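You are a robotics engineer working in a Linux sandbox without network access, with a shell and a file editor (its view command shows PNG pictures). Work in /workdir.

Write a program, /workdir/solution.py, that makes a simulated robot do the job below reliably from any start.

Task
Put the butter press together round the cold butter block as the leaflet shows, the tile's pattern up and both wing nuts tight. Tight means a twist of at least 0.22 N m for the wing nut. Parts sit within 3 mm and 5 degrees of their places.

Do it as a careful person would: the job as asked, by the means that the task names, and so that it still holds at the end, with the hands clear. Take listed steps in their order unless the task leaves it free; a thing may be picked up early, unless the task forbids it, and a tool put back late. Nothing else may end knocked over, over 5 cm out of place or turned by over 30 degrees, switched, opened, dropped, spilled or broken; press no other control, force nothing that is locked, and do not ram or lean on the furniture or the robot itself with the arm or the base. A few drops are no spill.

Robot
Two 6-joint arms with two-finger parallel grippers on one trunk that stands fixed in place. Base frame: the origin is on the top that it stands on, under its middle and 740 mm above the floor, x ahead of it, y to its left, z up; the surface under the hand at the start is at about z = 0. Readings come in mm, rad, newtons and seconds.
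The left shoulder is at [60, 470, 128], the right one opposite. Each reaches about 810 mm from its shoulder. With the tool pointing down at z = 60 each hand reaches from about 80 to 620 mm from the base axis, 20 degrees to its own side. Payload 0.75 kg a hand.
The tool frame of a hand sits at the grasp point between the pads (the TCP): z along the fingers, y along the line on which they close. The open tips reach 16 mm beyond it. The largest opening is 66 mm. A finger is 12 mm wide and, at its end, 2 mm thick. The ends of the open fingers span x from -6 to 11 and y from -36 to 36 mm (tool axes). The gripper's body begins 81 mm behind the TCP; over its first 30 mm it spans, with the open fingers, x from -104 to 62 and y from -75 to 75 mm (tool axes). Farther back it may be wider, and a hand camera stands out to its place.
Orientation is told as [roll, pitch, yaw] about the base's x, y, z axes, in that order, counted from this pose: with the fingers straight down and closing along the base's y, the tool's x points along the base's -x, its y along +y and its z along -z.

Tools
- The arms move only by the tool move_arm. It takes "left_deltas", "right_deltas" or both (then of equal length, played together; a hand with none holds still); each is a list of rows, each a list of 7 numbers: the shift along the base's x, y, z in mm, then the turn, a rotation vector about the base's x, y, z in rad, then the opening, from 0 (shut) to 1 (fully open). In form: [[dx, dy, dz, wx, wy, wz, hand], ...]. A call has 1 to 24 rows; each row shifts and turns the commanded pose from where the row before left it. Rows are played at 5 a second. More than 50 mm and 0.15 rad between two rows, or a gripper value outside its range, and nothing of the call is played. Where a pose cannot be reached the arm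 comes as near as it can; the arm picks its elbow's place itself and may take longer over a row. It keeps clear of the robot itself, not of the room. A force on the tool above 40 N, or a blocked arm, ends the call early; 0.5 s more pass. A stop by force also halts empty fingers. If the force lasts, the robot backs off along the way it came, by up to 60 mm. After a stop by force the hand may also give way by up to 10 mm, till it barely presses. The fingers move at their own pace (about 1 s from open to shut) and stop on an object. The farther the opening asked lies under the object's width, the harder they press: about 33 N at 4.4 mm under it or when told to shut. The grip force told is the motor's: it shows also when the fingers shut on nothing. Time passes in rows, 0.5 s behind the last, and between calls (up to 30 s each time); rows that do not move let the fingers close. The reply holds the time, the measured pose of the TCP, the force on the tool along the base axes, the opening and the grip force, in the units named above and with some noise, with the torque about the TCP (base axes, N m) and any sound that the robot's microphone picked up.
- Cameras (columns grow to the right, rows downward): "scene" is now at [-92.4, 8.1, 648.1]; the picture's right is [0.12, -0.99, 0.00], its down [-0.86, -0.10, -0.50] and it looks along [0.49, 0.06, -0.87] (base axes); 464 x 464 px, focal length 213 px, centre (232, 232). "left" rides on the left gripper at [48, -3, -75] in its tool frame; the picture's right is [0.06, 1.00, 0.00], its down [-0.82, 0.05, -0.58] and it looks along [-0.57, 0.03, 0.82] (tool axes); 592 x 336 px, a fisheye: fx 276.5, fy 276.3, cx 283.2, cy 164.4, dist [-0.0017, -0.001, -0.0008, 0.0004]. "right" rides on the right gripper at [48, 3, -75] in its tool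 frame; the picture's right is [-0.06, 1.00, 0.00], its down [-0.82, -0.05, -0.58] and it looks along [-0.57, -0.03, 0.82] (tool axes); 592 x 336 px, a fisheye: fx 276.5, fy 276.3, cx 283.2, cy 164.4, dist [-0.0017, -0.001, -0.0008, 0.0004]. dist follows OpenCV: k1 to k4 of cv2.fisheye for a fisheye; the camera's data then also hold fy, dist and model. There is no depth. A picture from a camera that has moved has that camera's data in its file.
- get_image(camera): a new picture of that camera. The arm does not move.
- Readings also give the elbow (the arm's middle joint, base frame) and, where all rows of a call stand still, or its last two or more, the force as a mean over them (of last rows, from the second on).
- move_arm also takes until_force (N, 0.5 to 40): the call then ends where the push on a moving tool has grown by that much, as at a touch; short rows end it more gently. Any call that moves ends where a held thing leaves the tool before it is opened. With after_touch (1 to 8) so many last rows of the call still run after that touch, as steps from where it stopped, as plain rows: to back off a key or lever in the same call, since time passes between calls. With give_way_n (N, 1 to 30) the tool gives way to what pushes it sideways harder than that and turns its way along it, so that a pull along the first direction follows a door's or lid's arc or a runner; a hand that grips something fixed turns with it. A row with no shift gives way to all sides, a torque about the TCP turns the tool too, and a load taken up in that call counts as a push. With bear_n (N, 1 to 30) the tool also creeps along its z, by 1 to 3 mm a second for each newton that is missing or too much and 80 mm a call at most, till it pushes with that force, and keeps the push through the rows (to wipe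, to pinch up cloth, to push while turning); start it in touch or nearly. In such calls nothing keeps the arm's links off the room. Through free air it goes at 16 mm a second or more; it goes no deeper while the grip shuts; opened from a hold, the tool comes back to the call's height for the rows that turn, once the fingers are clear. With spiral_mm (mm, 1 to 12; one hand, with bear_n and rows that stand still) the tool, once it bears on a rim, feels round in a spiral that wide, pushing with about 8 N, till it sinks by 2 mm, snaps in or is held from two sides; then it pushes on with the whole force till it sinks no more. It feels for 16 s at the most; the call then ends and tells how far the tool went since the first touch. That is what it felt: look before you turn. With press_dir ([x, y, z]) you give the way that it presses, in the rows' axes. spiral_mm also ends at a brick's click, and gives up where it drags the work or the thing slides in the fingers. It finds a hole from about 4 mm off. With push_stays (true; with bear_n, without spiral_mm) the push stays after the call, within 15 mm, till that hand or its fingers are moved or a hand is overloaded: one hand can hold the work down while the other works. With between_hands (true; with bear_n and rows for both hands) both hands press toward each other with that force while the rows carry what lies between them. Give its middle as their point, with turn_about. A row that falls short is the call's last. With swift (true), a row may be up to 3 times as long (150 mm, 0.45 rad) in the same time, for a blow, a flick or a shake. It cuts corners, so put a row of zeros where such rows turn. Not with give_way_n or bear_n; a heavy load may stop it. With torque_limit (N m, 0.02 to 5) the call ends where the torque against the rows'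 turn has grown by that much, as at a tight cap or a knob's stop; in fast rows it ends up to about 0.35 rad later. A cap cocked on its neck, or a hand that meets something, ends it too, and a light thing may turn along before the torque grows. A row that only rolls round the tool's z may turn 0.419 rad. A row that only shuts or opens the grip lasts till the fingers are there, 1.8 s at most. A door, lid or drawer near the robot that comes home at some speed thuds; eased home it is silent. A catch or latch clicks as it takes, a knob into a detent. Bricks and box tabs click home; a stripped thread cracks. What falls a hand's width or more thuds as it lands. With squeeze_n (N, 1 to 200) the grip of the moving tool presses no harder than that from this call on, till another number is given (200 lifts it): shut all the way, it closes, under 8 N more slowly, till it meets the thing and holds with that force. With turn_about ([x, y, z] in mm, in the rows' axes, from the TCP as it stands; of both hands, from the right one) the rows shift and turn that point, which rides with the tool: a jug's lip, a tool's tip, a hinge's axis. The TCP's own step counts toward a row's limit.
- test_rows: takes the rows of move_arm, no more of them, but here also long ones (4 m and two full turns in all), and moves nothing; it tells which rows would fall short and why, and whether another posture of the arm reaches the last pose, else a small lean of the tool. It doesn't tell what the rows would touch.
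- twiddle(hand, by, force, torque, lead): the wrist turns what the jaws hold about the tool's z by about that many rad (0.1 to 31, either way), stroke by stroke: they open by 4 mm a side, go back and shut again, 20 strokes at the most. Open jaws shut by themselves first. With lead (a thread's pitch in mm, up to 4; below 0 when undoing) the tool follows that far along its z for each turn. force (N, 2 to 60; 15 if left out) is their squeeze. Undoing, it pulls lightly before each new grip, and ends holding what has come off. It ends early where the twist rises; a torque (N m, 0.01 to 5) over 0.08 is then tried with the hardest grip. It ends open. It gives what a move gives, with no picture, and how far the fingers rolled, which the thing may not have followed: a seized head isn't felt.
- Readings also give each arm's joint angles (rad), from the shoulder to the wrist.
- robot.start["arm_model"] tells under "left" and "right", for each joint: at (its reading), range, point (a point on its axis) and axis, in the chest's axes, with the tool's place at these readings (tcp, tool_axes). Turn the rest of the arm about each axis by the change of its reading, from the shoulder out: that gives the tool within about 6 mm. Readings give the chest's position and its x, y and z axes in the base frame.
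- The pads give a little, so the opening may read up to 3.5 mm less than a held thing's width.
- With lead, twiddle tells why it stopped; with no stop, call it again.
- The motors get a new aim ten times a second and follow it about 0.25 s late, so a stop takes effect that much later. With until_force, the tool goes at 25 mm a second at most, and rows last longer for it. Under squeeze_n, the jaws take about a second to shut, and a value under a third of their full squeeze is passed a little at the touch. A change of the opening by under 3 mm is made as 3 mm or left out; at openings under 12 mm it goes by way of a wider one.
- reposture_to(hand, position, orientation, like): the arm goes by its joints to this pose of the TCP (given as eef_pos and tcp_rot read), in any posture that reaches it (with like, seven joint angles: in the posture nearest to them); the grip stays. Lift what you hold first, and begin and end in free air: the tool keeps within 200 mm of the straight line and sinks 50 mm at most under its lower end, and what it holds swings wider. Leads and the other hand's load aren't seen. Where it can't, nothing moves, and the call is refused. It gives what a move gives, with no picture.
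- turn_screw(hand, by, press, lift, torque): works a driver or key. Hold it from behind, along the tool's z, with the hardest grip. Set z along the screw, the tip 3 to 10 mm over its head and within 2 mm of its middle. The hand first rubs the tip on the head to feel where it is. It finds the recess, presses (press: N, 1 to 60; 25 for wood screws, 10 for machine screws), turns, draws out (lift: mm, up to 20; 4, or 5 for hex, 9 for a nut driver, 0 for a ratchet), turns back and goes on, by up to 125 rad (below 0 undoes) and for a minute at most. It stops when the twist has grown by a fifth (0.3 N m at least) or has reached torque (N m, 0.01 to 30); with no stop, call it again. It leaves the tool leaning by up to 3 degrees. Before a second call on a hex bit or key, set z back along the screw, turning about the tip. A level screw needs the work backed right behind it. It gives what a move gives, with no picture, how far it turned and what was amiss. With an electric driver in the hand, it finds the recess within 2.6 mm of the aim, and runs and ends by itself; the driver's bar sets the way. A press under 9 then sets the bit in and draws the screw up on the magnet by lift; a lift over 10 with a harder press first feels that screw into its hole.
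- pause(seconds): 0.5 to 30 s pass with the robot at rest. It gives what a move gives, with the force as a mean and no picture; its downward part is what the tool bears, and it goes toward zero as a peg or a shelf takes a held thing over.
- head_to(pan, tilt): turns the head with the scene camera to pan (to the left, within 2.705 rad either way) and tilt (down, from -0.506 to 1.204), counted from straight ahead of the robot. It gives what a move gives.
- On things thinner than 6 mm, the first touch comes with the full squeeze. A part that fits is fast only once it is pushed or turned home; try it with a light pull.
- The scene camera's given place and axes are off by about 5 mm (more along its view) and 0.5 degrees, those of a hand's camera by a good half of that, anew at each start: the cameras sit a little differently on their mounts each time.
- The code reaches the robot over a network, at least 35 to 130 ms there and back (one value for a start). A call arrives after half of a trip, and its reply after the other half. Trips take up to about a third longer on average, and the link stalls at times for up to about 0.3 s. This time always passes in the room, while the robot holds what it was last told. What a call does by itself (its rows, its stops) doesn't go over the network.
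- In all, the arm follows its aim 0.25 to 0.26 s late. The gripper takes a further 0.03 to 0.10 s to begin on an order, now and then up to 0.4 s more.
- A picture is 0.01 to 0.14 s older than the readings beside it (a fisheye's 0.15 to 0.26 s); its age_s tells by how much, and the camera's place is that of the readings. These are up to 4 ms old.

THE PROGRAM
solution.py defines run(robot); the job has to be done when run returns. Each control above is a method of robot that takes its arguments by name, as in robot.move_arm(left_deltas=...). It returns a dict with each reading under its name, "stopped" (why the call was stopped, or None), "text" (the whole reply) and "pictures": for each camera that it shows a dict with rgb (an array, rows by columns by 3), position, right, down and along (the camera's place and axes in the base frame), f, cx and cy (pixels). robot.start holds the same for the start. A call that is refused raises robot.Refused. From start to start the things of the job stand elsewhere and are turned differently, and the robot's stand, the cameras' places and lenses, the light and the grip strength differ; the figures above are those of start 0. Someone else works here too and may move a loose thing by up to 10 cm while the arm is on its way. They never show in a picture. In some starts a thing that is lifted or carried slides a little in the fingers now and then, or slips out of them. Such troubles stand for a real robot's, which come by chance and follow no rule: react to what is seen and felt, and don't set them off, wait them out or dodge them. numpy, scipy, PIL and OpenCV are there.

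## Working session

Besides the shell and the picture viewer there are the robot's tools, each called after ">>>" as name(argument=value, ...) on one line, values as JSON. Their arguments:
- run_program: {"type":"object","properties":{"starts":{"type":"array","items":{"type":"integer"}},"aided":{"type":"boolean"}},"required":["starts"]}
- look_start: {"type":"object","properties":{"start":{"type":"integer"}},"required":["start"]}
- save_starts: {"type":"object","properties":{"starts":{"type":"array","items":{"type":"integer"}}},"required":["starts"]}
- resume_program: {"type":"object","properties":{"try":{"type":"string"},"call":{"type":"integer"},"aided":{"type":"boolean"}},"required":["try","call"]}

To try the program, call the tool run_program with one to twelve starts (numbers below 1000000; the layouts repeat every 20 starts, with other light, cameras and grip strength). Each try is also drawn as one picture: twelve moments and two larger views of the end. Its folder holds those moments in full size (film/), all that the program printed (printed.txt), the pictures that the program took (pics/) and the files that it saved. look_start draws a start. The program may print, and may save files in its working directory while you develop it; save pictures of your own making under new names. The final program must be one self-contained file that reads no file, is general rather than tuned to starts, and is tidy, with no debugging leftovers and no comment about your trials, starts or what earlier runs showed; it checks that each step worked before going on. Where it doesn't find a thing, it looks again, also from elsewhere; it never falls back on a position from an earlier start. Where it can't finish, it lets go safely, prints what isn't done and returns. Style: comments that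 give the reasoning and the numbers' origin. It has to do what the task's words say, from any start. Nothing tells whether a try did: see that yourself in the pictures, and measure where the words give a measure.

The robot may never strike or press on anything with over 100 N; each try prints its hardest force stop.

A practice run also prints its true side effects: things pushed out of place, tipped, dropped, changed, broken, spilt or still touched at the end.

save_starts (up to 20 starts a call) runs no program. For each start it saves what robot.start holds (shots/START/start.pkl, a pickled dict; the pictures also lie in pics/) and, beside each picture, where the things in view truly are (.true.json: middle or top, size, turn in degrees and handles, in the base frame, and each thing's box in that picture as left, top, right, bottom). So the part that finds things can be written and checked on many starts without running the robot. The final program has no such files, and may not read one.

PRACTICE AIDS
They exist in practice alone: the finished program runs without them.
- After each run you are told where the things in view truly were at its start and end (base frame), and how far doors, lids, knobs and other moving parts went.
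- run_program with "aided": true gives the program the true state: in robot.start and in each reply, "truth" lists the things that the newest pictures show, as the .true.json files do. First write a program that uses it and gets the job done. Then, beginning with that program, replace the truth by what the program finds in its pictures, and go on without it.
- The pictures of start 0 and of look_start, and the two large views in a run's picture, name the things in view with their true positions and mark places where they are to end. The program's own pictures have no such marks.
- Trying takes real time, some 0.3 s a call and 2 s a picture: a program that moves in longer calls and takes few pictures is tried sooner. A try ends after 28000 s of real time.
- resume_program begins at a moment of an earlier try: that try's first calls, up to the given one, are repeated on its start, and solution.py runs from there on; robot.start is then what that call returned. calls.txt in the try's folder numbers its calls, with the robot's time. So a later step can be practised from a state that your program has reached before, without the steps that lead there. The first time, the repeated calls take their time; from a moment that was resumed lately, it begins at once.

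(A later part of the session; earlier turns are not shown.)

>>> run_program(starts=[103,110,117,120,122,123,124,126,131,132,133,135], aided=true)

```text
start 103: the program ran to its end; ended at 2111 s after 1073 calls; force stops 0; side effects: none; picture: runs/044_start103/film.png
truly, at the start (base frame, mm): butter press base middle [319.0, 80.0, 68.0], turned 65.0 degrees; pattern tile middle [216.0, -287.0, 16.0], turned -123.0 degrees; cold butter block middle [102.0, -129.0, 17.0], turned -4.0 degrees; long side board middle [268.0, 455.0, 40.0], turned -97.0 degrees; short end board middle [395.0, 471.0, 36.0], turned -97.0 degrees; spacer collar middle [422.0, -275.0, 14.0], turned 1.0 degrees; long side board middle [325.0, 448.0, 40.0], turned -97.0 degrees; short end board middle [390.0, 344.0, 36.0], turned -97.0 degrees; spacer collar middle [425.0, -234.0, 14.0], turned 180.0 degrees; red peg middle [474.0, 493.0, 39.0], turned 83.0 degrees; red peg middle [470.0, 457.0, 39.0], turned 83.0 degrees; red peg middle [465.0, 421.0, 39.0], turned 83.0 degrees; red peg middle [460.0, 385.0, 39.0], turned 83.0 degrees; plunger bar middle [370.0, -222.0, 23.0], turned -90.0 degrees; wing nut middle [514.0, -278.0, 10.0], turned -76.0 degrees; wing nut middle [512.0, -187.0, 17.0], turned 116.0 degrees
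truly, at the end (base frame, mm): butter press base middle [207.0, 29.0, 68.0], turned -13.0 degrees; long side board middle [200.0, -4.0, 54.0], turned 167.0 degrees; short end board middle [152.0, 41.0, 58.0], turned -103.0 degrees; spacer collar middle [110.0, 51.0, 111.0], turned 36.0 degrees; long side board middle [215.0, 62.0, 54.0], turned 167.0 degrees; short end board middle [262.0, 17.0, 58.0], turned -103.0 degrees; spacer collar middle [304.0, 7.0, 111.0], turned -142.0 degrees; red peg middle [244.0, 69.0, 43.0], turned 156.0 degrees; red peg middle [190.0, 81.0, 43.0], turned -160.0 degrees; red peg middle [170.0, -12.0, 43.0], turned 43.0 degrees; red peg middle [224.0, -24.0, 43.0], turned 22.0 degrees; plunger bar middle [207.0, 29.0, 90.0], turned 167.0 degrees; wing nut middle [109.0, 51.0, 130.0], turned 61.0 degrees; wing nut middle [305.0, 7.0, 130.0], turned 78.0 degrees; green parts board middle [362.0, 413.0, 12.0], turned -97.0 degrees; vinegar cruet middle [275.0, -690.0, 46.0], turned 90.0 degrees
2340s real, cpu 113, mem 233 0 troubles | done

start 110: the program ran to its end; ended at 1965 s after 989 calls; force stops 0; side effects: none; picture: runs/044_start110/film.png
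truly, at the start (base frame, mm): butter press base middle [293.0, -37.0, 68.0], turned -156.0 degrees; pattern tile middle [258.0, -445.0, 18.0], turned 98.0 degrees; cold butter block middle [115.0, -253.0, 17.0], turned -96.0 degrees; long side board middle [241.0, 300.0, 40.0], turned -76.0 degrees; short end board middle [354.0, 361.0, 36.0], turned -76.0 degrees; spacer collar middle [463.0, -246.0, 11.0], turned -7.0 degrees; long side board middle [297.0, 314.0, 40.0], turned -76.0 degrees; short end board middle [396.0, 242.0, 36.0], turned -76.0 degrees; spacer collar middle [407.0, -216.0, 14.0], turned -142.0 degrees; red peg middle [420.0, 410.0, 39.0], turned 104.0 degrees; red peg middle [429.0, 375.0, 39.0], turned 104.0 degrees; red peg middle [437.0, 340.0, 39.0], turned 104.0 degrees; red peg middle [446.0, 305.0, 39.0], turned 104.0 degrees; plunger bar middle [327.0, -325.0, 23.0], turned -79.0 degrees; wing nut middle [427.0, -342.0, 21.0], turned -169.0 degrees; wing nut middle [420.0, -432.0, 17.0], turned -159.0 degrees
truly, at the end (base frame, mm): butter press base middle [227.0, 22.0, 68.0], turned 164.0 degrees; long side board middle [218.0, -11.0, 54.0], turned -16.0 degrees; short end board middle [174.0, 37.0, 58.0], turned 74.0 degrees; spacer collar middle [324.0, -5.0, 111.0], turned -121.0 degrees; long side board middle [237.0, 55.0, 54.0], turned -16.0 degrees; short end board middle [281.0, 6.0, 58.0], turned -106.0 degrees; spacer collar middle [132.0, 49.0, 111.0], turned -116.0 degrees; red peg middle [188.0, -17.0, 43.0], turned 42.0 degrees; red peg middle [241.0, -32.0, 43.0], turned 41.0 degrees; red peg middle [213.0, 75.0, 43.0], turned -140.0 degrees; red peg middle [267.0, 60.0, 43.0], turned -162.0 degrees; plunger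 bar middle [227.0, 21.0, 90.0], turned 164.0 degrees; wing nut middle [324.0, -6.0, 130.0], turned 42.0 degrees; wing nut middle [131.0, 49.0, 130.0], turned -116.0 degrees; green parts board middle [327.0, -325.0, 4.0], turned -79.0 degrees; green parts board middle [344.0, 296.0, 12.0], turned -76.0 degrees
2224s real, cpu 108, mem 234 1 troubles | done

start 117: the program ran to its end; ended at 2032 s after 1049 calls; force stops 0; side effects: none; picture: runs/044_start117/film.png
truly, at the start (base frame, mm): butter press base middle [340.0, 10.0, 68.0], turned 167.0 degrees; pattern tile middle [145.0, -294.0, 10.0], turned 1.0 degrees; cold butter block middle [149.0, -202.0, 17.0], turned 146.0 degrees; long side board middle [254.0, 360.0, 40.0], turned -109.0 degrees; short end board middle [382.0, 351.0, 36.0], turned -109.0 degrees; spacer collar middle [481.0, -198.0, 14.0], turned 157.0 degrees; long side board middle [309.0, 342.0, 40.0], turned -109.0 degrees; short end board middle [353.0, 228.0, 36.0], turned -109.0 degrees; red peg middle [464.0, 357.0, 39.0], turned 71.0 degrees; red peg middle [453.0, 323.0, 39.0], turned 71.0 degrees; red peg middle [441.0, 288.0, 39.0], turned 71.0 degrees; red peg middle [430.0, 254.0, 39.0], turned 71.0 degrees; plunger bar middle [316.0, -312.0, 23.0], turned 92.0 degrees; wing nut middle [466.0, -251.0, 17.0], turned 140.0 degrees; butter press leaflet middle [640.0, -34.0, 133.0], turned -92.0 degrees; green parts board middle [339.0, 300.0, 12.0], turned -109.0 degrees
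truly, at the end (base frame, mm): butter press base middle [230.0, 11.0, 68.0], turned 163.0 degrees; long side board middle [221.0, -22.0, 54.0], turned -17.0 degrees; short end board middle [177.0, 26.0, 58.0], turned 73.0 degrees; spacer collar middle [326.0, -18.0, 111.0], turned -140.0 degrees; long side board middle [241.0, 43.0, 54.0], turned -17.0 degrees; short end board middle [284.0, -6.0, 58.0], turned -107.0 degrees; red peg middle [244.0, -43.0, 43.0], turned -28.0 degrees; red peg middle [190.0, -27.0, 43.0], turned 63.0 degrees; red peg middle [217.0, 65.0, 43.0], turned -140.0 degrees; red peg middle [271.0, 49.0, 43.0], turned -168.0 degrees; plunger bar middle [230.0, 10.0, 90.0], turned -17.0 degrees; wing nut middle [135.0, 39.0, 130.0], turned -141.0 degrees; wing nut middle [326.0, -18.0, 130.0], turned 9.0 degrees; green parts board middle [338.0, 301.0, 12.0], turned -108.0 degrees; green parts board middle [370.0, -322.0, 4.0], turned -90.0 degrees; vinegar cruet middle [275.0, -790.0, 46.0], turned 90.0 degrees
2263s real, cpu 103, mem 233 1 troubles | done

start 120: the program ran to its end; ended at 3860 s after 1692 calls; force stops 0; side effects: none; picture: runs/044_start120/film.png
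truly, at the start (base frame, mm): butter press base middle [355.0, 46.0, 68.0], turned -89.0 degrees; pattern tile middle [237.0, -375.0, 18.0], turned 179.0 degrees; cold butter block middle [215.0, -218.0, 23.0], turned 11.0 degrees; long side board middle [237.0, 411.0, 40.0], turned -105.0 degrees; short end board middle [365.0, 411.0, 36.0], turned -105.0 degrees; spacer collar middle [302.0, -174.0, 14.0], turned 2.0 degrees; long side board middle [293.0, 397.0, 40.0], turned -105.0 degrees; short end board middle [345.0, 286.0, 36.0], turned -105.0 degrees; spacer collar middle [481.0, -257.0, 14.0], turned -133.0 degrees; red peg middle [447.0, 422.0, 39.0], turned 75.0 degrees; red peg middle [438.0, 388.0, 39.0], turned 75.0 degrees; red peg middle [428.0, 353.0, 39.0], turned 75.0 degrees; red peg middle [419.0, 318.0, 39.0], turned 75.0 degrees; plunger bar middle [373.0, -289.0, 23.0], turned -89.0 degrees; wing nut middle [554.0, -336.0, 9.0], turned -126.0 degrees; wing nut middle [505.0, -414.0, 17.0], turned -12.0 degrees
truly, at the end (base frame, mm): butter press base middle [225.0, 23.0, 68.0], turned -25.0 degrees; long side board middle [211.0, -8.0, 54.0], turned -25.0 degrees; short end board middle [175.0, 47.0, 58.0], turned 65.0 degrees; spacer collar middle [135.0, 64.0, 112.0], turned -5.0 degrees; long side board middle [240.0, 54.0, 54.0], turned -25.0 degrees; short end board middle [277.0, 0.0, 58.0], turned -115.0 degrees; spacer collar middle [315.0, -19.0, 112.0], turned -116.0 degrees; red peg middle [180.0, -8.0, 43.0], turned -81.0 degrees; red peg middle [231.0, -32.0, 43.0], turned -55.0 degrees; plunger bar middle [225.0, 22.0, 91.0], turned -25.0 degrees; wing nut middle [554.0, -336.0, 9.0], turned -126.0 degrees; wing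 nut middle [344.0, -326.0, 21.0], turned 14.0 degrees; green parts board middle [325.0, 358.0, 12.0], turned -104.0 degrees; green parts board middle [373.0, -289.0, 4.0], turned -89.0 degrees; vinegar cruet middle [275.0, -740.0, 46.0], turned 90.0 degrees; salt shaker middle [195.0, -740.0, 31.0], turned 90.0 degrees
3235s real, cpu 485, mem 234 9 troubles | GAVE UP too many attempts have failed ['putting in 2 x wing nut', 'tightening the wing nuts']

start 122: the program ran to its end; ended at 3310 s after 1564 calls; force stops 2, the hardest at 54 N; side effects: none; picture: runs/044_start122/film.png
truly, at the start (base frame, mm): butter press base middle [322.0, 1.0, 68.0], turned -177.0 degrees; pattern tile middle [220.0, -345.0, 17.0], turned -117.0 degrees; cold butter block middle [253.0, -163.0, 25.0], turned 32.0 degrees; long side board middle [256.0, 409.0, 40.0], turned -96.0 degrees; short end board middle [382.0, 428.0, 36.0], turned -96.0 degrees; spacer collar middle [515.0, -233.0, 12.0], turned 176.0 degrees; long side board middle [313.0, 403.0, 40.0], turned -96.0 degrees; short end board middle [380.0, 301.0, 36.0], turned -96.0 degrees; spacer collar middle [312.0, -278.0, 14.0], turned -62.0 degrees; red peg middle [461.0, 451.0, 39.0], turned 84.0 degrees; red peg middle [457.0, 415.0, 39.0], turned 84.0 degrees; red peg middle [453.0, 380.0, 39.0], turned 84.0 degrees; red peg middle [450.0, 344.0, 39.0], turned 84.0 degrees; plunger bar middle [370.0, -222.0, 23.0], turned -90.0 degrees; wing nut middle [446.0, -257.0, 17.0], turned -9.0 degrees; wing nut middle [445.0, -102.0, 17.0], turned -19.0 degrees
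truly, at the end (base frame, mm): butter press base middle [219.0, 20.0, 68.0], turned 166.0 degrees; long side board middle [211.0, -13.0, 54.0], turned -14.0 degrees; short end board middle [165.0, 35.0, 58.0], turned 76.0 degrees; spacer collar middle [316.0, -4.0, 112.0], turned -152.0 degrees; long side board middle [228.0, 53.0, 54.0], turned -14.0 degrees; short end board middle [274.0, 7.0, 58.0], turned 76.0 degrees; spacer collar middle [123.0, 45.0, 112.0], turned -33.0 degrees; red peg middle [181.0, -19.0, 43.0], turned -48.0 degrees; red peg middle [235.0, -33.0, 43.0], turned -70.0 degrees; plunger bar middle [220.0, 20.0, 91.0], turned 166.0 degrees; wing nut middle [122.0, 45.0, 138.0], turned 66.0 degrees; wing nut middle [287.0, -46.0, 39.0], turned -143.0 degrees; green parts board middle [348.0, 370.0, 12.0], turned -96.0 degrees; vinegar cruet middle [275.0, -690.0, 46.0], turned 90.0 degrees; salt shaker middle [195.0, -690.0, 31.0], turned 90.0 degrees; oil cruet middle [115.0, -690.0, 46.0], turned 90.0 degrees
2911s real, cpu 247, mem 233 10 troubles | GAVE UP too many attempts have failed ['putting in 1 x wing nut', 'tightening the wing nuts']

start 123: the program ran to its end; ended at 2273 s after 1143 calls; force stops 0; side effects: none; picture: runs/044_start123/film.png
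truly, at the start (base frame, mm): butter press base middle [319.0, 80.0, 68.0], turned 65.0 degrees; pattern tile middle [216.0, -287.0, 16.0], turned -123.0 degrees; cold butter block middle [102.0, -129.0, 17.0], turned -4.0 degrees; long side board middle [268.0, 455.0, 40.0], turned -97.0 degrees; short end board middle [395.0, 471.0, 36.0], turned -97.0 degrees; spacer collar middle [422.0, -275.0, 14.0], turned 1.0 degrees; long side board middle [325.0, 448.0, 40.0], turned -97.0 degrees; short end board middle [390.0, 344.0, 36.0], turned -97.0 degrees; spacer collar middle [425.0, -234.0, 14.0], turned 180.0 degrees; red peg middle [474.0, 493.0, 39.0], turned 83.0 degrees; red peg middle [470.0, 457.0, 39.0], turned 83.0 degrees; red peg middle [465.0, 421.0, 39.0], turned 83.0 degrees; red peg middle [460.0, 385.0, 39.0], turned 83.0 degrees; plunger bar middle [370.0, -222.0, 23.0], turned -90.0 degrees; wing nut middle [514.0, -278.0, 10.0], turned -76.0 degrees; wing nut middle [512.0, -187.0, 17.0], turned 116.0 degrees
truly, at the end (base frame, mm): butter press base middle [205.0, 32.0, 68.0], turned -10.0 degrees; long side board middle [200.0, -1.0, 54.0], turned 170.0 degrees; short end board middle [150.0, 42.0, 58.0], turned -100.0 degrees; long side board middle [211.0, 66.0, 54.0], turned 170.0 degrees; short end board middle [261.0, 23.0, 58.0], turned -101.0 degrees; spacer collar middle [303.0, 15.0, 111.0], turned -138.0 degrees; red peg middle [240.0, 75.0, 43.0], turned 159.0 degrees; red peg middle [224.0, -20.0, 43.0], turned 25.0 degrees; red peg middle [170.0, -10.0, 43.0], turned 46.0 degrees; red peg middle [185.0, 84.0, 43.0], turned -178.0 degrees; plunger bar middle [206.0, 31.0, 90.0], turned 170.0 degrees; wing nut middle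 [106.0, 49.0, 130.0], turned 77.0 degrees; wing nut middle [303.0, 15.0, 130.0], turned 104.0 degrees; green parts board middle [362.0, 413.0, 12.0], turned -97.0 degrees; vinegar cruet middle [275.0, -690.0, 46.0], turned 90.0 degrees; salt shaker middle [195.0, -690.0, 31.0], turned 90.0 degrees
2533s real, cpu 121, mem 234 1 troubles | done

start 124: the program ran to its end; ended at 1949 s after 1001 calls; force stops 0; side effects: none; picture: runs/044_start124/film.png
truly, at the start (base frame, mm): butter press base middle [305.0, 109.0, 68.0], turned 167.0 degrees; pattern tile middle [182.0, -279.0, 14.0], turned -155.0 degrees; cold butter block middle [213.0, -187.0, 23.0], turned -171.0 degrees; long side board middle [247.0, 432.0, 40.0], turned -104.0 degrees; short end board middle [375.0, 433.0, 36.0], turned -104.0 degrees; spacer collar middle [455.0, -85.0, 11.0], turned -21.0 degrees; long side board middle [304.0, 418.0, 40.0], turned -104.0 degrees; short end board middle [356.0, 308.0, 36.0], turned -104.0 degrees; spacer collar middle [449.0, -359.0, 11.0], turned -93.0 degrees; red peg middle [457.0, 445.0, 39.0], turned 76.0 degrees; red peg middle [448.0, 410.0, 39.0], turned 76.0 degrees; red peg middle [439.0, 376.0, 39.0], turned 76.0 degrees; red peg middle [431.0, 341.0, 39.0], turned 76.0 degrees; plunger bar middle [370.0, -222.0, 23.0], turned -90.0 degrees; wing nut middle [523.0, -237.0, 9.0], turned 3.0 degrees; wing nut middle [474.0, -307.0, 17.0], turned 127.0 degrees
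truly, at the end (base frame, mm): butter press base middle [213.0, 25.0, 68.0], turned 167.0 degrees; long side board middle [206.0, -8.0, 54.0], turned 167.0 degrees; short end board middle [159.0, 38.0, 58.0], turned -104.0 degrees; spacer collar middle [310.0, 3.0, 111.0], turned -6.0 degrees; long side board middle [222.0, 59.0, 54.0], turned 167.0 degrees; short end board middle [268.0, 12.0, 58.0], turned -104.0 degrees; red peg middle [251.0, 65.0, 43.0], turned 156.0 degrees; red peg middle [230.0, -28.0, 43.0], turned 43.0 degrees; red peg middle [176.0, -15.0, 43.0], turned 43.0 degrees; red peg middle [197.0, 78.0, 43.0], turned 160.0 degrees; plunger bar middle [213.0, 25.0, 90.0], turned 167.0 degrees; wing nut middle [311.0, 3.0, 130.0], turned 48.0 degrees; wing nut middle [116.0, 48.0, 130.0], turned -70.0 degrees; green parts board middle [337.0, 379.0, 12.0], turned -104.0 degrees; vinegar cruet middle [275.0, -690.0, 46.0], turned 90.0 degrees; salt shaker middle [195.0, -690.0, 31.0], turned 90.0 degrees
2244s real, cpu 111, mem 234 0 troubles | done

start 126: the program ran to its end; ended at 2062 s after 1039 calls; force stops 0; side effects: none; picture: runs/044_start126/film.png
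truly, at the start (base frame, mm): butter press base middle [321.0, -48.0, 68.0], turned 171.0 degrees; pattern tile middle [243.0, -345.0, 18.0], turned -26.0 degrees; cold butter block middle [259.0, -212.0, 25.0], turned 84.0 degrees; long side board middle [252.0, 317.0, 40.0], turned -97.0 degrees; short end board middle [379.0, 333.0, 36.0], turned -97.0 degrees; spacer collar middle [470.0, -188.0, 14.0], turned 10.0 degrees; long side board middle [310.0, 310.0, 40.0], turned -97.0 degrees; short end board middle [375.0, 207.0, 36.0], turned -97.0 degrees; spacer collar middle [496.0, -343.0, 10.0], turned -25.0 degrees; red peg middle [458.0, 355.0, 39.0], turned 83.0 degrees; red peg middle [454.0, 320.0, 39.0], turned 83.0 degrees; red peg middle [449.0, 284.0, 39.0], turned 83.0 degrees; red peg middle [445.0, 248.0, 39.0], turned 83.0 degrees; plunger bar middle [347.0, -306.0, 23.0], turned -91.0 degrees; wing nut middle [395.0, -331.0, 17.0], turned 92.0 degrees; wing nut middle [408.0, -226.0, 17.0], turned -72.0 degrees
truly, at the end (base frame, mm): butter press base middle [227.0, 15.0, 68.0], turned 163.0 degrees; long side board middle [217.0, -18.0, 54.0], turned -17.0 degrees; short end board middle [174.0, 31.0, 58.0], turned 72.0 degrees; spacer collar middle [322.0, -14.0, 111.0], turned 25.0 degrees; long side board middle [238.0, 47.0, 54.0], turned -17.0 degrees; short end board middle [281.0, -2.0, 58.0], turned -108.0 degrees; red peg middle [187.0, -22.0, 43.0], turned -50.0 degrees; red peg middle [240.0, -39.0, 43.0], turned 43.0 degrees; red peg middle [215.0, 69.0, 43.0], turned -141.0 degrees; red peg middle [268.0, 52.0, 43.0], turned -162.0 degrees; plunger bar middle [228.0, 14.0, 90.0], turned 163.0 degrees; wing nut middle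 [132.0, 44.0, 130.0], turned -148.0 degrees; wing nut middle [323.0, -15.0, 130.0], turned 4.0 degrees; green parts board middle [347.0, -306.0, 4.0], turned -91.0 degrees; green parts board middle [344.0, 276.0, 12.0], turned -97.0 degrees; vinegar cruet middle [275.0, -790.0, 46.0], turned 90.0 degrees
2414s real, cpu 102, mem 230 1 troubles | done

start 131: the program ran to its end; ended at 2187 s after 1181 calls; force stops 0; side effects: none; picture: runs/044_start131/film.png
truly, at the start (base frame, mm): butter press base middle [311.0, -72.0, 68.0], turned 178.0 degrees; pattern tile middle [259.0, -422.0, 18.0], turned -101.0 degrees; cold butter block middle [228.0, -234.0, 25.0], turned 130.0 degrees; long side board middle [256.0, 346.0, 40.0], turned -97.0 degrees; short end board middle [383.0, 362.0, 36.0], turned -97.0 degrees; spacer collar middle [449.0, -220.0, 14.0], turned 94.0 degrees; long side board middle [314.0, 339.0, 40.0], turned -97.0 degrees; short end board middle [380.0, 236.0, 36.0], turned -97.0 degrees; spacer collar middle [462.0, -355.0, 14.0], turned 36.0 degrees; red peg middle [463.0, 385.0, 39.0], turned 83.0 degrees; red peg middle [458.0, 349.0, 39.0], turned 83.0 degrees; red peg middle [454.0, 313.0, 39.0], turned 83.0 degrees; red peg middle [449.0, 278.0, 39.0], turned 83.0 degrees; plunger bar middle [360.0, -316.0, 23.0], turned -86.0 degrees; wing nut middle [494.0, -433.0, 17.0], turned 29.0 degrees; wing nut middle [516.0, -262.0, 9.0], turned -96.0 degrees
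truly, at the end (base frame, mm): butter press base middle [227.0, 25.0, 68.0], turned 164.0 degrees; long side board middle [218.0, -8.0, 54.0], turned -16.0 degrees; short end board middle [174.0, 40.0, 58.0], turned 74.0 degrees; spacer collar middle [324.0, -2.0, 111.0], turned 134.0 degrees; long side board middle [237.0, 57.0, 54.0], turned -16.0 degrees; short end board middle [281.0, 9.0, 58.0], turned -107.0 degrees; red peg middle [188.0, -14.0, 43.0], turned 40.0 degrees; red peg middle [241.0, -30.0, 43.0], turned 41.0 degrees; red peg middle [214.0, 78.0, 43.0], turned -138.0 degrees; red peg middle [267.0, 63.0, 43.0], turned 174.0 degrees; plunger bar middle [228.0, 24.0, 90.0], turned 164.0 degrees; wing nut middle [131.0, 52.0, 130.0], turned -25.0 degrees; wing nut middle [324.0, -3.0, 130.0], turned 176.0 degrees; green parts board middle [351.0, 304.0, 12.0], turned -97.0 degrees; green parts board middle [360.0, -316.0, 4.0], turned -86.0 degrees; vinegar cruet middle [275.0, -790.0, 46.0], turned 90.0 degrees
2441s real, cpu 107, mem 233 1 troubles | done

start 132: the program ran to its end; ended at 2216 s after 1134 calls; force stops 0; side effects: none; picture: runs/044_start132/film.png
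truly, at the start (base frame, mm): butter press base middle [349.0, 4.0, 68.0], turned -155.0 degrees; pattern tile middle [248.0, -373.0, 18.0], turned -18.0 degrees; cold butter block middle [244.0, -201.0, 25.0], turned 162.0 degrees; long side board middle [256.0, 328.0, 40.0], turned -91.0 degrees; short end board middle [380.0, 358.0, 36.0], turned -91.0 degrees; spacer collar middle [437.0, -185.0, 11.0], turned 102.0 degrees; long side board middle [314.0, 327.0, 40.0], turned -91.0 degrees; short end board middle [390.0, 232.0, 36.0], turned -91.0 degrees; spacer collar middle [457.0, -257.0, 14.0], turned -166.0 degrees; red peg middle [457.0, 389.0, 39.0], turned 89.0 degrees; red peg middle [456.0, 353.0, 39.0], turned 89.0 degrees; red peg middle [456.0, 317.0, 39.0], turned 89.0 degrees; red peg middle [455.0, 281.0, 39.0], turned 89.0 degrees; plunger bar middle [370.0, -322.0, 23.0], turned -90.0 degrees; wing nut middle [478.0, -341.0, 17.0], turned -17.0 degrees; green parts board middle [355.0, 296.0, 12.0], turned -91.0 degrees
truly, at the end (base frame, mm): butter press base middle [235.0, 18.0, 68.0], turned 167.0 degrees; long side board middle [228.0, -15.0, 54.0], turned -13.0 degrees; short end board middle [181.0, 31.0, 58.0], turned 77.0 degrees; spacer collar middle [332.0, -4.0, 111.0], turned 75.0 degrees; long side board middle [243.0, 51.0, 54.0], turned -13.0 degrees; short end board middle [290.0, 5.0, 58.0], turned -104.0 degrees; red peg middle [197.0, -22.0, 43.0], turned 43.0 degrees; red peg middle [251.0, -35.0, 43.0], turned 44.0 degrees; red peg middle [219.0, 71.0, 43.0], turned -145.0 degrees; red peg middle [273.0, 58.0, 43.0], turned -158.0 degrees; plunger bar middle [235.0, 17.0, 90.0], turned 167.0 degrees; wing nut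 middle [138.0, 41.0, 130.0], turned -174.0 degrees; wing nut middle [332.0, -5.0, 130.0], turned -178.0 degrees; green parts board middle [353.0, 297.0, 12.0], turned -91.0 degrees; green parts board middle [370.0, -322.0, 4.0], turned -90.0 degrees; vinegar cruet middle [275.0, -790.0, 46.0], turned 90.0 degrees
2683s real, cpu 107, mem 233 0 troubles | done

start 133: the program ran to its end; ended at 2053 s after 1055 calls; force stops 0; side effects: none; picture: runs/044_start133/film.png
truly, at the start (base frame, mm): butter press base middle [365.0, -72.0, 68.0], turned -133.0 degrees; pattern tile middle [249.0, -485.0, 18.0], turned -21.0 degrees; cold butter block middle [116.0, -309.0, 17.0], turned 150.0 degrees; long side board middle [240.0, 289.0, 40.0], turned -96.0 degrees; short end board middle [367.0, 308.0, 36.0], turned -96.0 degrees; spacer collar middle [444.0, -456.0, 14.0], turned 37.0 degrees; long side board middle [298.0, 283.0, 40.0], turned -96.0 degrees; short end board middle [366.0, 181.0, 36.0], turned -96.0 degrees; red peg middle [446.0, 332.0, 39.0], turned 84.0 degrees; red peg middle [442.0, 296.0, 39.0], turned 84.0 degrees; red peg middle [439.0, 260.0, 39.0], turned 84.0 degrees; red peg middle [435.0, 224.0, 39.0], turned 84.0 degrees; plunger bar middle [339.0, -383.0, 23.0], turned -79.0 degrees; wing nut middle [498.0, -347.0, 9.0], turned -84.0 degrees; wing nut middle [428.0, -377.0, 17.0], turned 33.0 degrees; green parts board middle [337.0, 249.0, 12.0], turned -96.0 degrees
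truly, at the end (base frame, mm): butter press base middle [237.0, 22.0, 68.0], turned 164.0 degrees; long side board middle [228.0, -11.0, 54.0], turned -16.0 degrees; short end board middle [183.0, 37.0, 58.0], turned -106.0 degrees; long side board middle [247.0, 55.0, 54.0], turned -16.0 degrees; short end board middle [291.0, 7.0, 58.0], turned -106.0 degrees; spacer collar middle [332.0, -6.0, 111.0], turned 105.0 degrees; red peg middle [197.0, -17.0, 43.0], turned 42.0 degrees; red peg middle [251.0, -32.0, 43.0], turned 41.0 degrees; red peg middle [223.0, 75.0, 43.0], turned -139.0 degrees; red peg middle [277.0, 60.0, 43.0], turned -163.0 degrees; plunger bar middle [236.0, 21.0, 90.0], turned 164.0 degrees; wing nut middle [333.0, -6.0, 130.0], turned -165.0 degrees; wing nut middle [141.0, 49.0, 130.0], turned -151.0 degrees; green parts board middle [339.0, -383.0, 4.0], turned -79.0 degrees; green parts board middle [336.0, 249.0, 12.0], turned -96.0 degrees
2412s real, cpu 109, mem 234 0 troubles | done

start 135: the program ran to its end; ended at 2022 s after 1069 calls; force stops 0; side effects: none; picture: runs/044_start135/film.png
truly, at the start (base frame, mm): butter press base middle [342.0, -14.0, 68.0], turned -77.0 degrees; pattern tile middle [230.0, -436.0, 18.0], turned -49.0 degrees; cold butter block middle [181.0, -210.0, 21.0], turned -169.0 degrees; long side board middle [266.0, 317.0, 40.0], turned -86.0 degrees; short end board middle [387.0, 357.0, 36.0], turned -86.0 degrees; spacer collar middle [451.0, -190.0, 13.0], turned 97.0 degrees; long side board middle [323.0, 321.0, 40.0], turned -86.0 degrees; short end board middle [408.0, 233.0, 36.0], turned -86.0 degrees; spacer collar middle [491.0, -460.0, 11.0],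 turned 160.0 degrees; red peg middle [460.0, 395.0, 39.0], turned 94.0 degrees; red peg middle [463.0, 359.0, 39.0], turned 94.0 degrees; red peg middle [466.0, 323.0, 39.0], turned 94.0 degrees; red peg middle [468.0, 287.0, 39.0], turned 94.0 degrees; plunger bar middle [360.0, -320.0, 23.0], turned -92.0 degrees; wing nut middle [453.0, -359.0, 21.0], turned 178.0 degrees; wing nut middle [485.0, -305.0, 17.0], turned -8.0 degrees
truly, at the end (base frame, mm): butter press base middle [224.0, 24.0, 68.0], turned -23.0 degrees; long side board middle [211.0, -7.0, 54.0], turned -23.0 degrees; short end board middle [173.0, 46.0, 58.0], turned -114.0 degrees; spacer collar middle [316.0, -15.0, 111.0], turned 126.0 degrees; long side board middle [238.0, 55.0, 54.0], turned -23.0 degrees; short end board middle [276.0, 1.0, 58.0], turned -114.0 degrees; red peg middle [180.0, -10.0, 43.0], turned 37.0 degrees; red peg middle [231.0, -31.0, 43.0], turned 33.0 degrees; red peg middle [217.0, 79.0, 43.0], turned -146.0 degrees; red peg middle [269.0, 57.0, 43.0], turned 168.0 degrees; plunger bar middle [225.0, 24.0, 91.0], turned -23.0 degrees; wing nut middle [132.0, 63.0, 130.0], turned -152.0 degrees; wing nut middle [316.0, -16.0, 130.0], turned 177.0 degrees; green parts board middle [360.0, -320.0, 4.0], turned -92.0 degrees; green parts board middle [366.0, 294.0, 12.0], turned -85.0 degrees; vinegar cruet middle [275.0, -790.0, 46.0], turned 90.0 degrees
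2406s real, cpu 101, mem 238 0 troubles | done
```

```bash
cd /workdir; grep " found" runs/044_start120/out.txt; awk '/== wing nut/{p=1} p' runs/044_start120/out.txt | grep -v "^   " | cut -c1-150 | head -70
```

```text
 found plunger bar 0.77 [ 372. -293.   23.] 0.01 T[-1,-4,-0|z23 y-89 t0]
 found pattern tile 0.78 [ 235. -377.   18.] 0.03 T[-2,-2,-0|z18 y179 t0]
 found butter 0.67 [ 216. -221.   23.] 0.11 T[1,-3,-0|z23 y11 t7]
 found wing nut 0.72 [ 503. -419.   15.] 1.57 T[-2,-5,-2|z17 y-12 t90]
 found wing nut 0.7 [ 552. -340.    8.] 1.57 T[-2,-4,-1|z9 y-126 t90]
 found collar 0.83 [ 480. -262.   13.] 0.01 T[-1,-5,-1|z14 y-133 t0]
 found collar 0.81 [ 301. -178.   12.] 0.02 T[-1,-4,-2|z14 y2 t0]
 found long board 0.72 [243. 409.  40.] 0.0 T[6,-2,-0|z40 y-105 t0]
 found long board 0.71 [299. 394.  40.] 0.01 T[6,-3,-0|z40 y-105 t0]
 found end board 0.73 [349. 282.  36.] 0.01 T[4,-4,-0|z36 y-105 t0]
 found end board 0.7 [371. 407.  35.] 0.01 T[6,-4,-1|z36 y-105 t0]
 found peg 0.74 [425. 314.  37.] 0.01 T[6,-4,-2|z39 y75 t0]
 found peg 0.7 [444. 384.  38.] 0.03 T[6,-4,-1|z39 y75 t0]
 found peg 0.69 [454. 418.  37.] 0.03 T[7,-4,-2|z39 y75 t0]
 found peg 0.63 [435. 348.  37.] 0.02 T[7,-5,-2|z39 y75 t0]
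== wing nut [-100.    0.] call 621 t 1196.9
 seen 0.72 [-3. -0. -1.] slope 1.64 T[-2,-5,-2|z17 y-14 t90]
 grips inf 9.93 44.0 True
 near 0.66 [ 0.13  0.95 -0.1 ]
 shut 40.7 [ 6.9  5.  -1.6  0.4 -0.4  1.4] [-1.8 -1.   4.7]
 in hand 0.72 [-117.9  -20.1  -11.4    0.4   -2.8    0.3]
 lay 2.62 [ 340. -260.    8.] slope 0.04 lean 0.8
  ! 640 stopped in row 22 (right hand): the held thing left the tool; the commanded pose is now th 90.96
Trouble: stopped in row 22 (right hand): the held thing left the tool; the commanded pose is now the measured one.
== wing nut [-100.    0.] call 646 t 1257.5
 suspect wing nut 0.46 0.41 [ 342. -331.   22.] 0.29 T[-2,-5,1|z21 y14 t180]
 seen 0.42 [ 2.  2. -1.] slope 0.31 T[-0,-3,-0|z21 y14 t180]
 suspect wing nut 0.46 0.16 [ 342. -331.   22.] 0.29 T[-2,-5,1|z21 y14 t180]
 seen 0.39 [ 1.  3. -1.] slope 0.35 T[-1,-1,1|z21 y14 t180]
 suspect wing nut 0.44 -0.11 [ 341. -329.   21.] 0.33 T[-3,-3,-0|z21 y14 t180]
 seen 0.39 [ 1. -1.  0.] slope 0.54 T[-2,-4,0|z21 y14 t180]
 suspect wing nut 0.44 -0.36 [ 341. -329.   21.] 0.33 T[-3,-3,-0|z21 y14 t180]
 seen 0.37 [ 3.  1. -4.] slope 0.32 T[-0,-2,-5|z21 y14 t180]
 suspect wing nut 0.45 0.18 [262. 608.  12.] 0.57 T[-82,934,-9|z21 y14 t180]
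 seen 0.19 [ 5. 12. -2.] slope 0.39 T[-76,946,-11|z21 y14 t180]
 suspect wing nut 0.41 0.14 [291. 606.  11.] 2.48 T[-53,932,-10|z21 y14 t180]
 seen 0.32 [-4.  9. 10.] slope 0.33 T[-57,941,-0|z21 y14 t180]
 suspect wing nut 0.38 0.11 [357. 615.   7.] 0.69 T[13,941,-14|z21 y14 t180]
 seen 0.21 [-5.  4.  2.] slope 0.36 T[8,944,-12|z21 y14 t180]
 suspect wing nut 0.5 -0.55 [ 342. -329.   23.] 0.34 T[-2,-3,2|z21 y14 t180]
 seen 0.39 [ 1.  2. -5.] slope 2.59 T[-1,-0,-4|z21 y14 t180]
 suspect wing nut 0.5 -0.8 [ 342. -329.   23.] 0.34 T[-2,-3,2|z21 y14 t180]
 seen 0.37 [ 1. -0. -4.] slope 0.47 T[-1,-3,-2|z21 y14 t180]
 suspect wing nut 0.52 -1.03 [ 342. -329.   23.] 0.3 T[-2,-3,2|z21 y14 t180]
 seen 0.39 [  1.   4. -11.] slope 0.49 T[-2,1,-8|z21 y14 t180]
 suspect wing nut 0.52 -1.28 [ 342. -329.   23.] 0.3 T[-2,-3,2|z21 y14 t180]
 seen 0.36 [ 5. -3.  0.] slope 2.19 T[3,-6,3|z21 y14 t180]
 suspect wing nut 0.5 0.24 [278. 621.  -1.] 1.63 T[-66,947,-22|z21 y14 t180]
 seen 0.24 [-11.   6.  -8.] slope 0.35 T[-77,953,-30|z21 y14 t180]
 suspect wing nut 0.44 0.17 [341. 601.  11.] 2.51 T[-3,927,-10|z21 y14 t180]
 seen 0.29 [-11.  14.   5.] slope 0.44 T[-14,941,-4|z21 y14 t180]
Trouble: a wing nut is nowhere to be seen.
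== wing nut [-100.    0.] call 794 t 1633.4
 suspect wing nut 0.51 -1.54 [ 341. -329.   20.] 0.36 T[-3,-3,-1|z21 y14 t180]
 seen 0.36 [ 3. -0. -1.] slope 0.63 T[-0,-3,-2|z21 y14 t180]
 suspect wing nut 0.51 -1.79 [ 341. -329.   20.] 0.36 T[-3,-3,-1|z21 y14 t180]
 seen 0.34 [2. 1. 2.] slope 2.25 T[-2,-2,2|z21 y14 t180]
 suspect wing nut 0.5 -2.05 [ 341. -329.   23.] 0.19 T[-3,-3,2|z21 y14 t180]
 seen 0.34 [ 5. -0. -2.] slope 2.25 T[3,-3,-0|z21 y14 t180]
 suspect wing nut 0.5 -2.3 [ 341. -329.   23.] 0.19 T[-3,-3,2|z21 y14 t180]
 seen 0.38 [ 2.  1. -3.] slope 1.84 T[-1,-2,-1|z21 y14 t180]
 suspect wing nut 0.54 0.27 [430. 617.   4.] 1.85 T[86,943,-17|z21 y14 t180]
 seen 0.23 [ 8. 11. -7.] slope 0.07 T[94,953,-24|z21 y14 t180]
 suspect wing nut 0.54 0.02 [430. 617.   4.] 1.85 T[86,943,-17|z21 y14 t180]
 seen 0.27 [  1.   7. -11.] slope 0.39 T[87,949,-28|z21 y14 t180]
 suspect wing nut 0.36 0.1 [602. 615.   4.] 2.43 T[48,951,-5|z9 y-126 t90]
 seen 0.24 [-10.   4. -12.] slope 1.76 T[38,955,-17|z9 y-126 t90]
 suspect wing nut 0.49 -2.56 [ 342. -328.   23.] 0.31 T[-2,-2,2|z21 y14 t180]
 seen 0.32 [ 6.  4. -1.] slope 2.06 T[4,2,1|z21 y14 t180]
 suspect wing nut 0.49 -2.81 [ 342. -328.   23.] 0.31 T[-2,-2,2|z21 y14 t180]
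 seen 0.39 [ 0.  2. -0.] slope 2.27 T[-2,-1,2|z21 y14 t180]
 suspect wing nut 0.52 -3.03 [ 342. -329.   24.] 0.26 T[-2,-3,3|z21 y14 t180]
 seen 0.4 [-5.  2. -8.] slope 0.28 T[-7,-1,-5|z21 y14 t180]
 suspect wing nut 0.52 -3.28 [ 342. -329.   24.] 0.26 T[-2,-3,3|z21 y14 t180]
 seen 0.36 [-11.   1. -11.] slope 1.94 T[-13,-2,-9|z21 y14 t180]
 suspect wing nut 0.4 -0.11 [279. 624.   7.] 1.86 T[-65,950,-14|z21 y14 t180]
 seen 0.29 [ 6. 10. -5.] slope 1.32 T[-59,960,-20|z21 y14 t180]
 suspect wing nut 0.38 -0.13 [368. 610.   7.] 2.45 T[24,936,-14|z21 y14 t180]
 seen 0.28 [0. 7. 6.] slope 0.32 T[24,943,-8|z21 y14 t180]
 suspect wing nut 0.36 0.09 [393. 615.  11.] 0.44 T[49,941,-10|z21 y14 t180]
 seen 0.24 [2. 1. 3.] slope 0.4 T[51,942,-7|z21 y14 t180]
Trouble: a wing nut is nowhere to be seen.
== wing nut [-100.    0.] call 958 t 2062.0
 suspect wing nut 0.47 -3.57 [ 343. -329.   21.] 0.24 T[-1,-3,-0|z21 y14 t180]
 seen 0.35 [-1. -1. -5.] slope 0.34 T[-2,-4,-5|z21 y14 t180]
```

```bash
cd /workdir; grep Trouble runs/044_start122/out.txt | cut -c1-120; awk '/== wing nut/{p=1} p' runs/044_start122/out.txt | cut -c1-170 | head -130
```

```text
Trouble: stopped in row 8 (left hand): the held thing left the tool; the commanded pose is now the measured one.
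Trouble: stopped in row 7 (right hand): the held thing left the tool; the commanded pose is now the measured one.
Trouble: the wing nut does not go in.
Trouble: the wing nut is not in its place.
Trouble: stopped in row 10 (left hand): the force on the tool passed its limit at 48 N (the readings are from after the 
Trouble: a wing nut is nowhere to be seen.
Trouble: a wing nut is nowhere to be seen.
Trouble: a wing nut is nowhere to be seen.
Trouble: stopped in row 7 (left hand): the force on the tool passed its limit at 54 N (the readings are from after the s
Trouble: a place is out of reach.
== wing nut [-100.    0.] call 724 t 1426.7
 seen 0.61 [-2.  0. -1.] slope 1.6 T[-0,1,-2|z17 y-10 t90]
 grips inf 9.8 44.0 True
 near 0.61 [ 0.05  1.12 -0.37]
 shut 42.0 [ 0.6  1.1 -0.5 -0.8 -0.1  0.3] [ 0.8 -0.8  2.8]
 in hand 0.63 [-37.4  20.8 -39.3  -0.8  -1.6  -0.5]
 lay 2.52 [ 340. -260.    8.] slope 0.03 lean 0.84
  ! 744 stopped in row 7 (right hand): the held thing left the tool; the commanded pose is now the 3.34
Trouble: stopped in row 7 (right hand): the held thing left the tool; the commanded pose is now the measured one.
== wing nut [-100.    0.] call 751 t 1494.1
 suspect wing nut 0.72 0.71 [ 338. -264.   20.] 0.03 T[-1,1,-1|z21 y86 t0]
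 seen 0.74 [ 1.  1. -2.] slope 0.01 T[-0,1,-3|z21 y86 t0]
 seen 0.73 [0. 0. 0.] slope 0.01 T[-0,1,-3|z21 y86 t0]
 grips 2.0 inf 0 False
 near 0.6 [ 0.03 -0.05  0.2 ]
 shut 16.8 [ 0.   2.1  2.8  0.3 -0.3  0.2] [-0.2 -0.2  4.8]
 held 0.58 0.83 [  0.6 -13.4   1.3   0.1  -0.1   0.4]
 hover 0 [200.8  -0.6  -0.4   0.4  -2.5  16.4]
 press [200.8  -2.8  -2.6  -0.1  -2.1  11.4] [ 1.9 11.   1.3]
   4.4(1.0,1.1) h6.7/-5
 -> [  7.7 -30.8  18.6   0.4   0.3   6.7]
 held 0.7 0.8 [-7.6  8.  -3.5  0.1 -0.2 -0.8]
 sits 0.7 1.0 [ 2.8  4.5 32.6  0.7 -0.6  0.5] T[0,2,-1|z138 y79 t0]
== wing nut [100.   0.] call 794 t 1585.2
 seen 0.67 [-4.  1. -1.] slope 1.53 T[-1,1,-2|z17 y-21 t90]
 grips inf 8.34 44.0 True
 near 0.7 [0.16 0.26 0.36]
 shut 40.9 [-1.5  7.9  0.3  2.4  1.4  0.8] [-0.6  0.2  3.4]
 in hand 0.68 [  4.5 -66.6  58.6   1.7   0.7   0.4]
 lay 2.46 [ 340. -260.    8.] slope 0.25 lean -0.72
 seen 0.65 [ 3. -2. -5.] slope 0.01 T[-0,2,-3|z21 y-92 t0]
 grips 3.41 inf 0 False
 near 0.58 [-0.28  1.01  0.83]
 shut 16.8 [-2.5 -3.5 -8.4  0.3  0.3 -0.4] [ 1.3 -0.2  3.2]
 held 0.39 0.82 [ 7.5 18.2 -6.8 -0.8 -1.   1.1]
 hover 0 [-200.9   -1.3   -0.8    1.     3.    17. ]
 press [-198.9    0.6   -0.     0.5    3.3   10.2] [ 5.1 11.3  1.7]
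   10.2(2.7,3.4) 11.4(-1.4,0.3) 3.2(1.2,-1.2) h2.9/-2
 -> [-16.8 -41.3 -13.3   0.9  -0.3   2.8]
 held 0.61 0.84 [ -17.8 -447.7  -79.3    7.1   -0.6   -3. ]
 held 0.37 0.94 [ 3.3 46.9 -3.3  2.  -1.2  0.9]
 hover -1.2 [-215.7  -79.2  -12.3  -39.1   10.2    2.7]
 press [-213.8  -79.4  -12.6  -39.3   10.6   -2.9] [ 6.  13.3  2.8]
  
 -> [ -33.8 -111.5  -32.8  -40.1   14.1   -1.5]
 held 0.4 0.89 [-2.  84.2  4.5  0.  -0.6 -2.1]
 held 0.35 0.93 [   5.6 -129.7  -11.2    2.    -0.7   -0.1]
 hover 1.5 [-220.2  -78.6  -16.8  -39.5    8.6    4.4]
 press [-220.   -76.6  -17.1  -39.2    8.9   -3.1] [ 4.3 10.3  1. ]
  
 -> [ -34.3 -107.7  -34.7  -40.7   12.5   -1.5]
 held 0.36 0.93 [  2.6 -44.1 -13.    1.2  -1.   -2. ]
 held 0.32 0.92 [ 1.4 -5.3  4.9  1.6  0.6  0.1]
 hover 0 [-222.6  -71.7  -12.2  -40.     9.2    1.9]
 press [-220.1  -64.8  -11.9  -40.2    9.6   -9.2] [ 4.8 12.6  1.2]
  
 -> [-30.5 -97.6 -30.6 -41.2  13.9  -8.7]
 held 0.36 0.89 [-1.3 56.9 -1.2  1.9 -1.   2.2]
 held 0.42 0.87 [   8.  -122.9  -10.1    1.1   -0.5    5.3]
 hover 3 [-220.9  -73.2   -9.5  -40.4    9.2    3.4]
 press [-220.5  -70.3   -8.8  -40.1    9.1   -5.3] [ 4.3 11.8  1. ]
  
 -> [-32.6 -98.6 -30.1 -41.6  13.3  -4.9]
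 held 0.36 0.89 [ 0.5 58.3  2.1  1.6 -0.8 -1. ]
 held 0.35 0.88 [   2.6 -130.3  -13.6    2.    -0.8    0.3]
 hover -2.2 [-219.1  -77.9  -17.3  -39.4    9.9    2.1]
 press [-216.4  -70.3  -15.9  -39.6   10.6   -8. ] [ 4.9 12.7  2.3]
  
 -> [ -31.1 -102.   -33.2  -40.4   13.8   -8.6]
 held 0.34 0.88 [ 0.7 44.  -1.1  1.8 -0.8  3.4]
 held 0.38 0.92 [-0.1  1.8  3.3  1.6  0.6 -0.3]
 hover 1.5 [-219.7  -74.3  -10.1  -39.5    8.9    2. ]
 press [-216.1  -67.9   -7.2  -40.3    9.5   -7.1] [ 6.  13.2  1.6]
  
 -> [ -26.3 -100.9  -26.5  -41.3   12.5   -4.9]
 held 0.34 0.93 [  7.3 -49.8 -14.5   1.3  -0.9  -2.5]
 held 0.33 0.93 [-0.5 -4.4  4.7  1.7  0.3 -1. ]
 hover 0 [-221.   -80.2   -9.1  -39.3    9.5    4.1]
 press [-216.4  -72.5   -8.6  -39.9   10.8   -7.1] [1.6 5.  1.5]
  
 -> [ -28.2 -107.7  -25.2  -39.6   13.4   -0.2]
 held 0.39 0.88 [   7.  -116.5  -13.     2.1   -0.8    0.6]
Trouble: the wing nut does not go in.
 in hand 0.41 [-37.   33.4 -76.3   2.2  -2.1  -2.6]
 lay 0.02 [ 340. -260.    8.] slope 0.0 lean -0.44
== wing nut [100.   0.] call 937 t 1843.5
 seen 0.7 [-3. -2. -2.] slope 0.0 T[0,2,-3|z21 y33 t0]
 grips 1.16 inf 0 False
 near 0.65 [-0.5  -0.22  0.61]
 shut 16.8 [-1.6 -1.   3.1  0.1  0.  -0.4] [1.7 0.4 3.1]
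 held 0.5 0.81 [-54.9  98.5  33.7  -0.4   0.   -0.6]
 hover 0 [-200.    -2.5    0.5    0.6    2.7   17.7]
 press [-198.9   -4.6    1.7   -0.3    2.9   11.4] [4.4 9.5 0.4]
   11.4(2.2,2.9) 9.3(0.3,0.5) 2.6(1.3,0.3)
 -> [-11.  -32.5 -10.5   0.8   1.7   3.3]
 held 0.53 0.66 [ -29.2 -186.7   56.3    8.    -0.5  -12.7]
 held 0.41 0.9 [ -5.1 257.7  21.9   2.7   0.6 -14.6]
 hover -1.2 [-212.9  -57.3   -8.8    0.4    1.3   16.6]
 press [-212.8  -57.3   -9.3    0.3    1.6   11.1] [4.4 7.5 0.7]
   8.3(1.4,0.9) 4.5(-1.2,-1.2) -1.3(2.1,-0.9)
 -> [ -35.7 -124.   -29.4    1.3    1.4   -1.4]
 held 0.27 0.83 [  -0.1 -119.5    2.5   -1.1   -0.4   -0.5]
 sits 0.28 0.95 [  17.3   -9.7 -207.4   -1.1    3.3   -3.6] T[-0,6,-15|z148 y94 t8]
 sits 0.25 0.99 [  -6.1    6.5 -475.4    1.7   -5.1   -0.5] T[8,6,-12|z148 y94 t8]
Trouble: the wing nut is not in its place.
== wing nut [100.   0.] call 988 t 1944.0
 sits 0.27 0.96 [  -0.3   -2.5 -646.    -2.8   -1.7   -4. ] T[5,3,-16|z148 y94 t8]
 sits 0.21 1.0 [   4.2    4.4 -239.4   -4.9   -0.9    0.5] T[2,1,-11|z148 y94 t8]
 suspect wing nut 0.37 0.21 [67.  6. 13.] 0.16 T[-55,-39,-125|z138 y77 t0]
  ! 1071  4.82
 seen 0.32 [13. -3. -7.] slope 0.04 T[-42,-43,-132|z138 y77 t0]
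 suspect wing nut 0.45 0.3 [86. -0.  5.] 0.2 T[-36,-45,-133|z138 y77 t0]
  ! 1088 stopped in row 10 (left hand): the force on the tool passed its limit at 48 N (the reading 49.99
Trouble: stopped in row 10 (left hand): the force on the tool passed its limit at 48 N (the readings are from after the stop); the commanded pose is now the measured one.
== wing nut [100.   0.] call 1097 t 2199.8
 sits 0.21 0.95 [ 26.2  26.2 -42.8  -1.3   2.2  -3.9] T[1,6,-15|z148 y94 t8]
 sits 0.19 1.0 [ 24.   11.1 232.   -4.1   1.8  -0.9] T[-3,3,-13|z148 y94 t8]
 suspect wing nut 0.4 0.14 [ 102. -628.   16.] 0.57 T[-235,-364,-5|z21 y33 t0]
 seen 0.12 [  0. -16.   9.] slope 0.33 T[-235,-380,4|z21 y33 t0]
 suspect wing nut 0.39 0.21 [39. 18. 10.] 1.8 T[-83,-27,-128|z138 y77 t0]
 seen 0.19 [-3. -6. 16.] slope 1.78 T[-86,-34,-112|z138 y77 t0]
 suspect wing nut 0.39 -0.04 [39. 18. 10.] 1.8 T[-83,-27,-128|z138 y77 t0]
 seen 0.18 [-4.  2. 13.] slope 1.98 T[-87,-25,-116|z138 y77 t0]
 suspect wing nut 0.39 -0.29 [39. 18. 10.] 1.8 T[-83,-27,-128|z138 y77 t0]
 seen 0.19 [-6.  3. 16.] slope 1.61 T[-88,-24,-113|z138 y77 t0]
 suspect wing nut 0.39 -0.54 [39. 18. 10.] 1.8 T[-83,-27,-128|z138 y77 t0]
 seen 0.23 [  5.  -5. -13.] slope 2.26 T[-78,-32,-141|z138 y77 t0]
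 suspect wing nut 0.51 0.09 [58.  4.  6.] 2.01 T[-64,-41,-132|z138 y77 t0]
  ! 1212  12.12
  ! 1214  14.84
```

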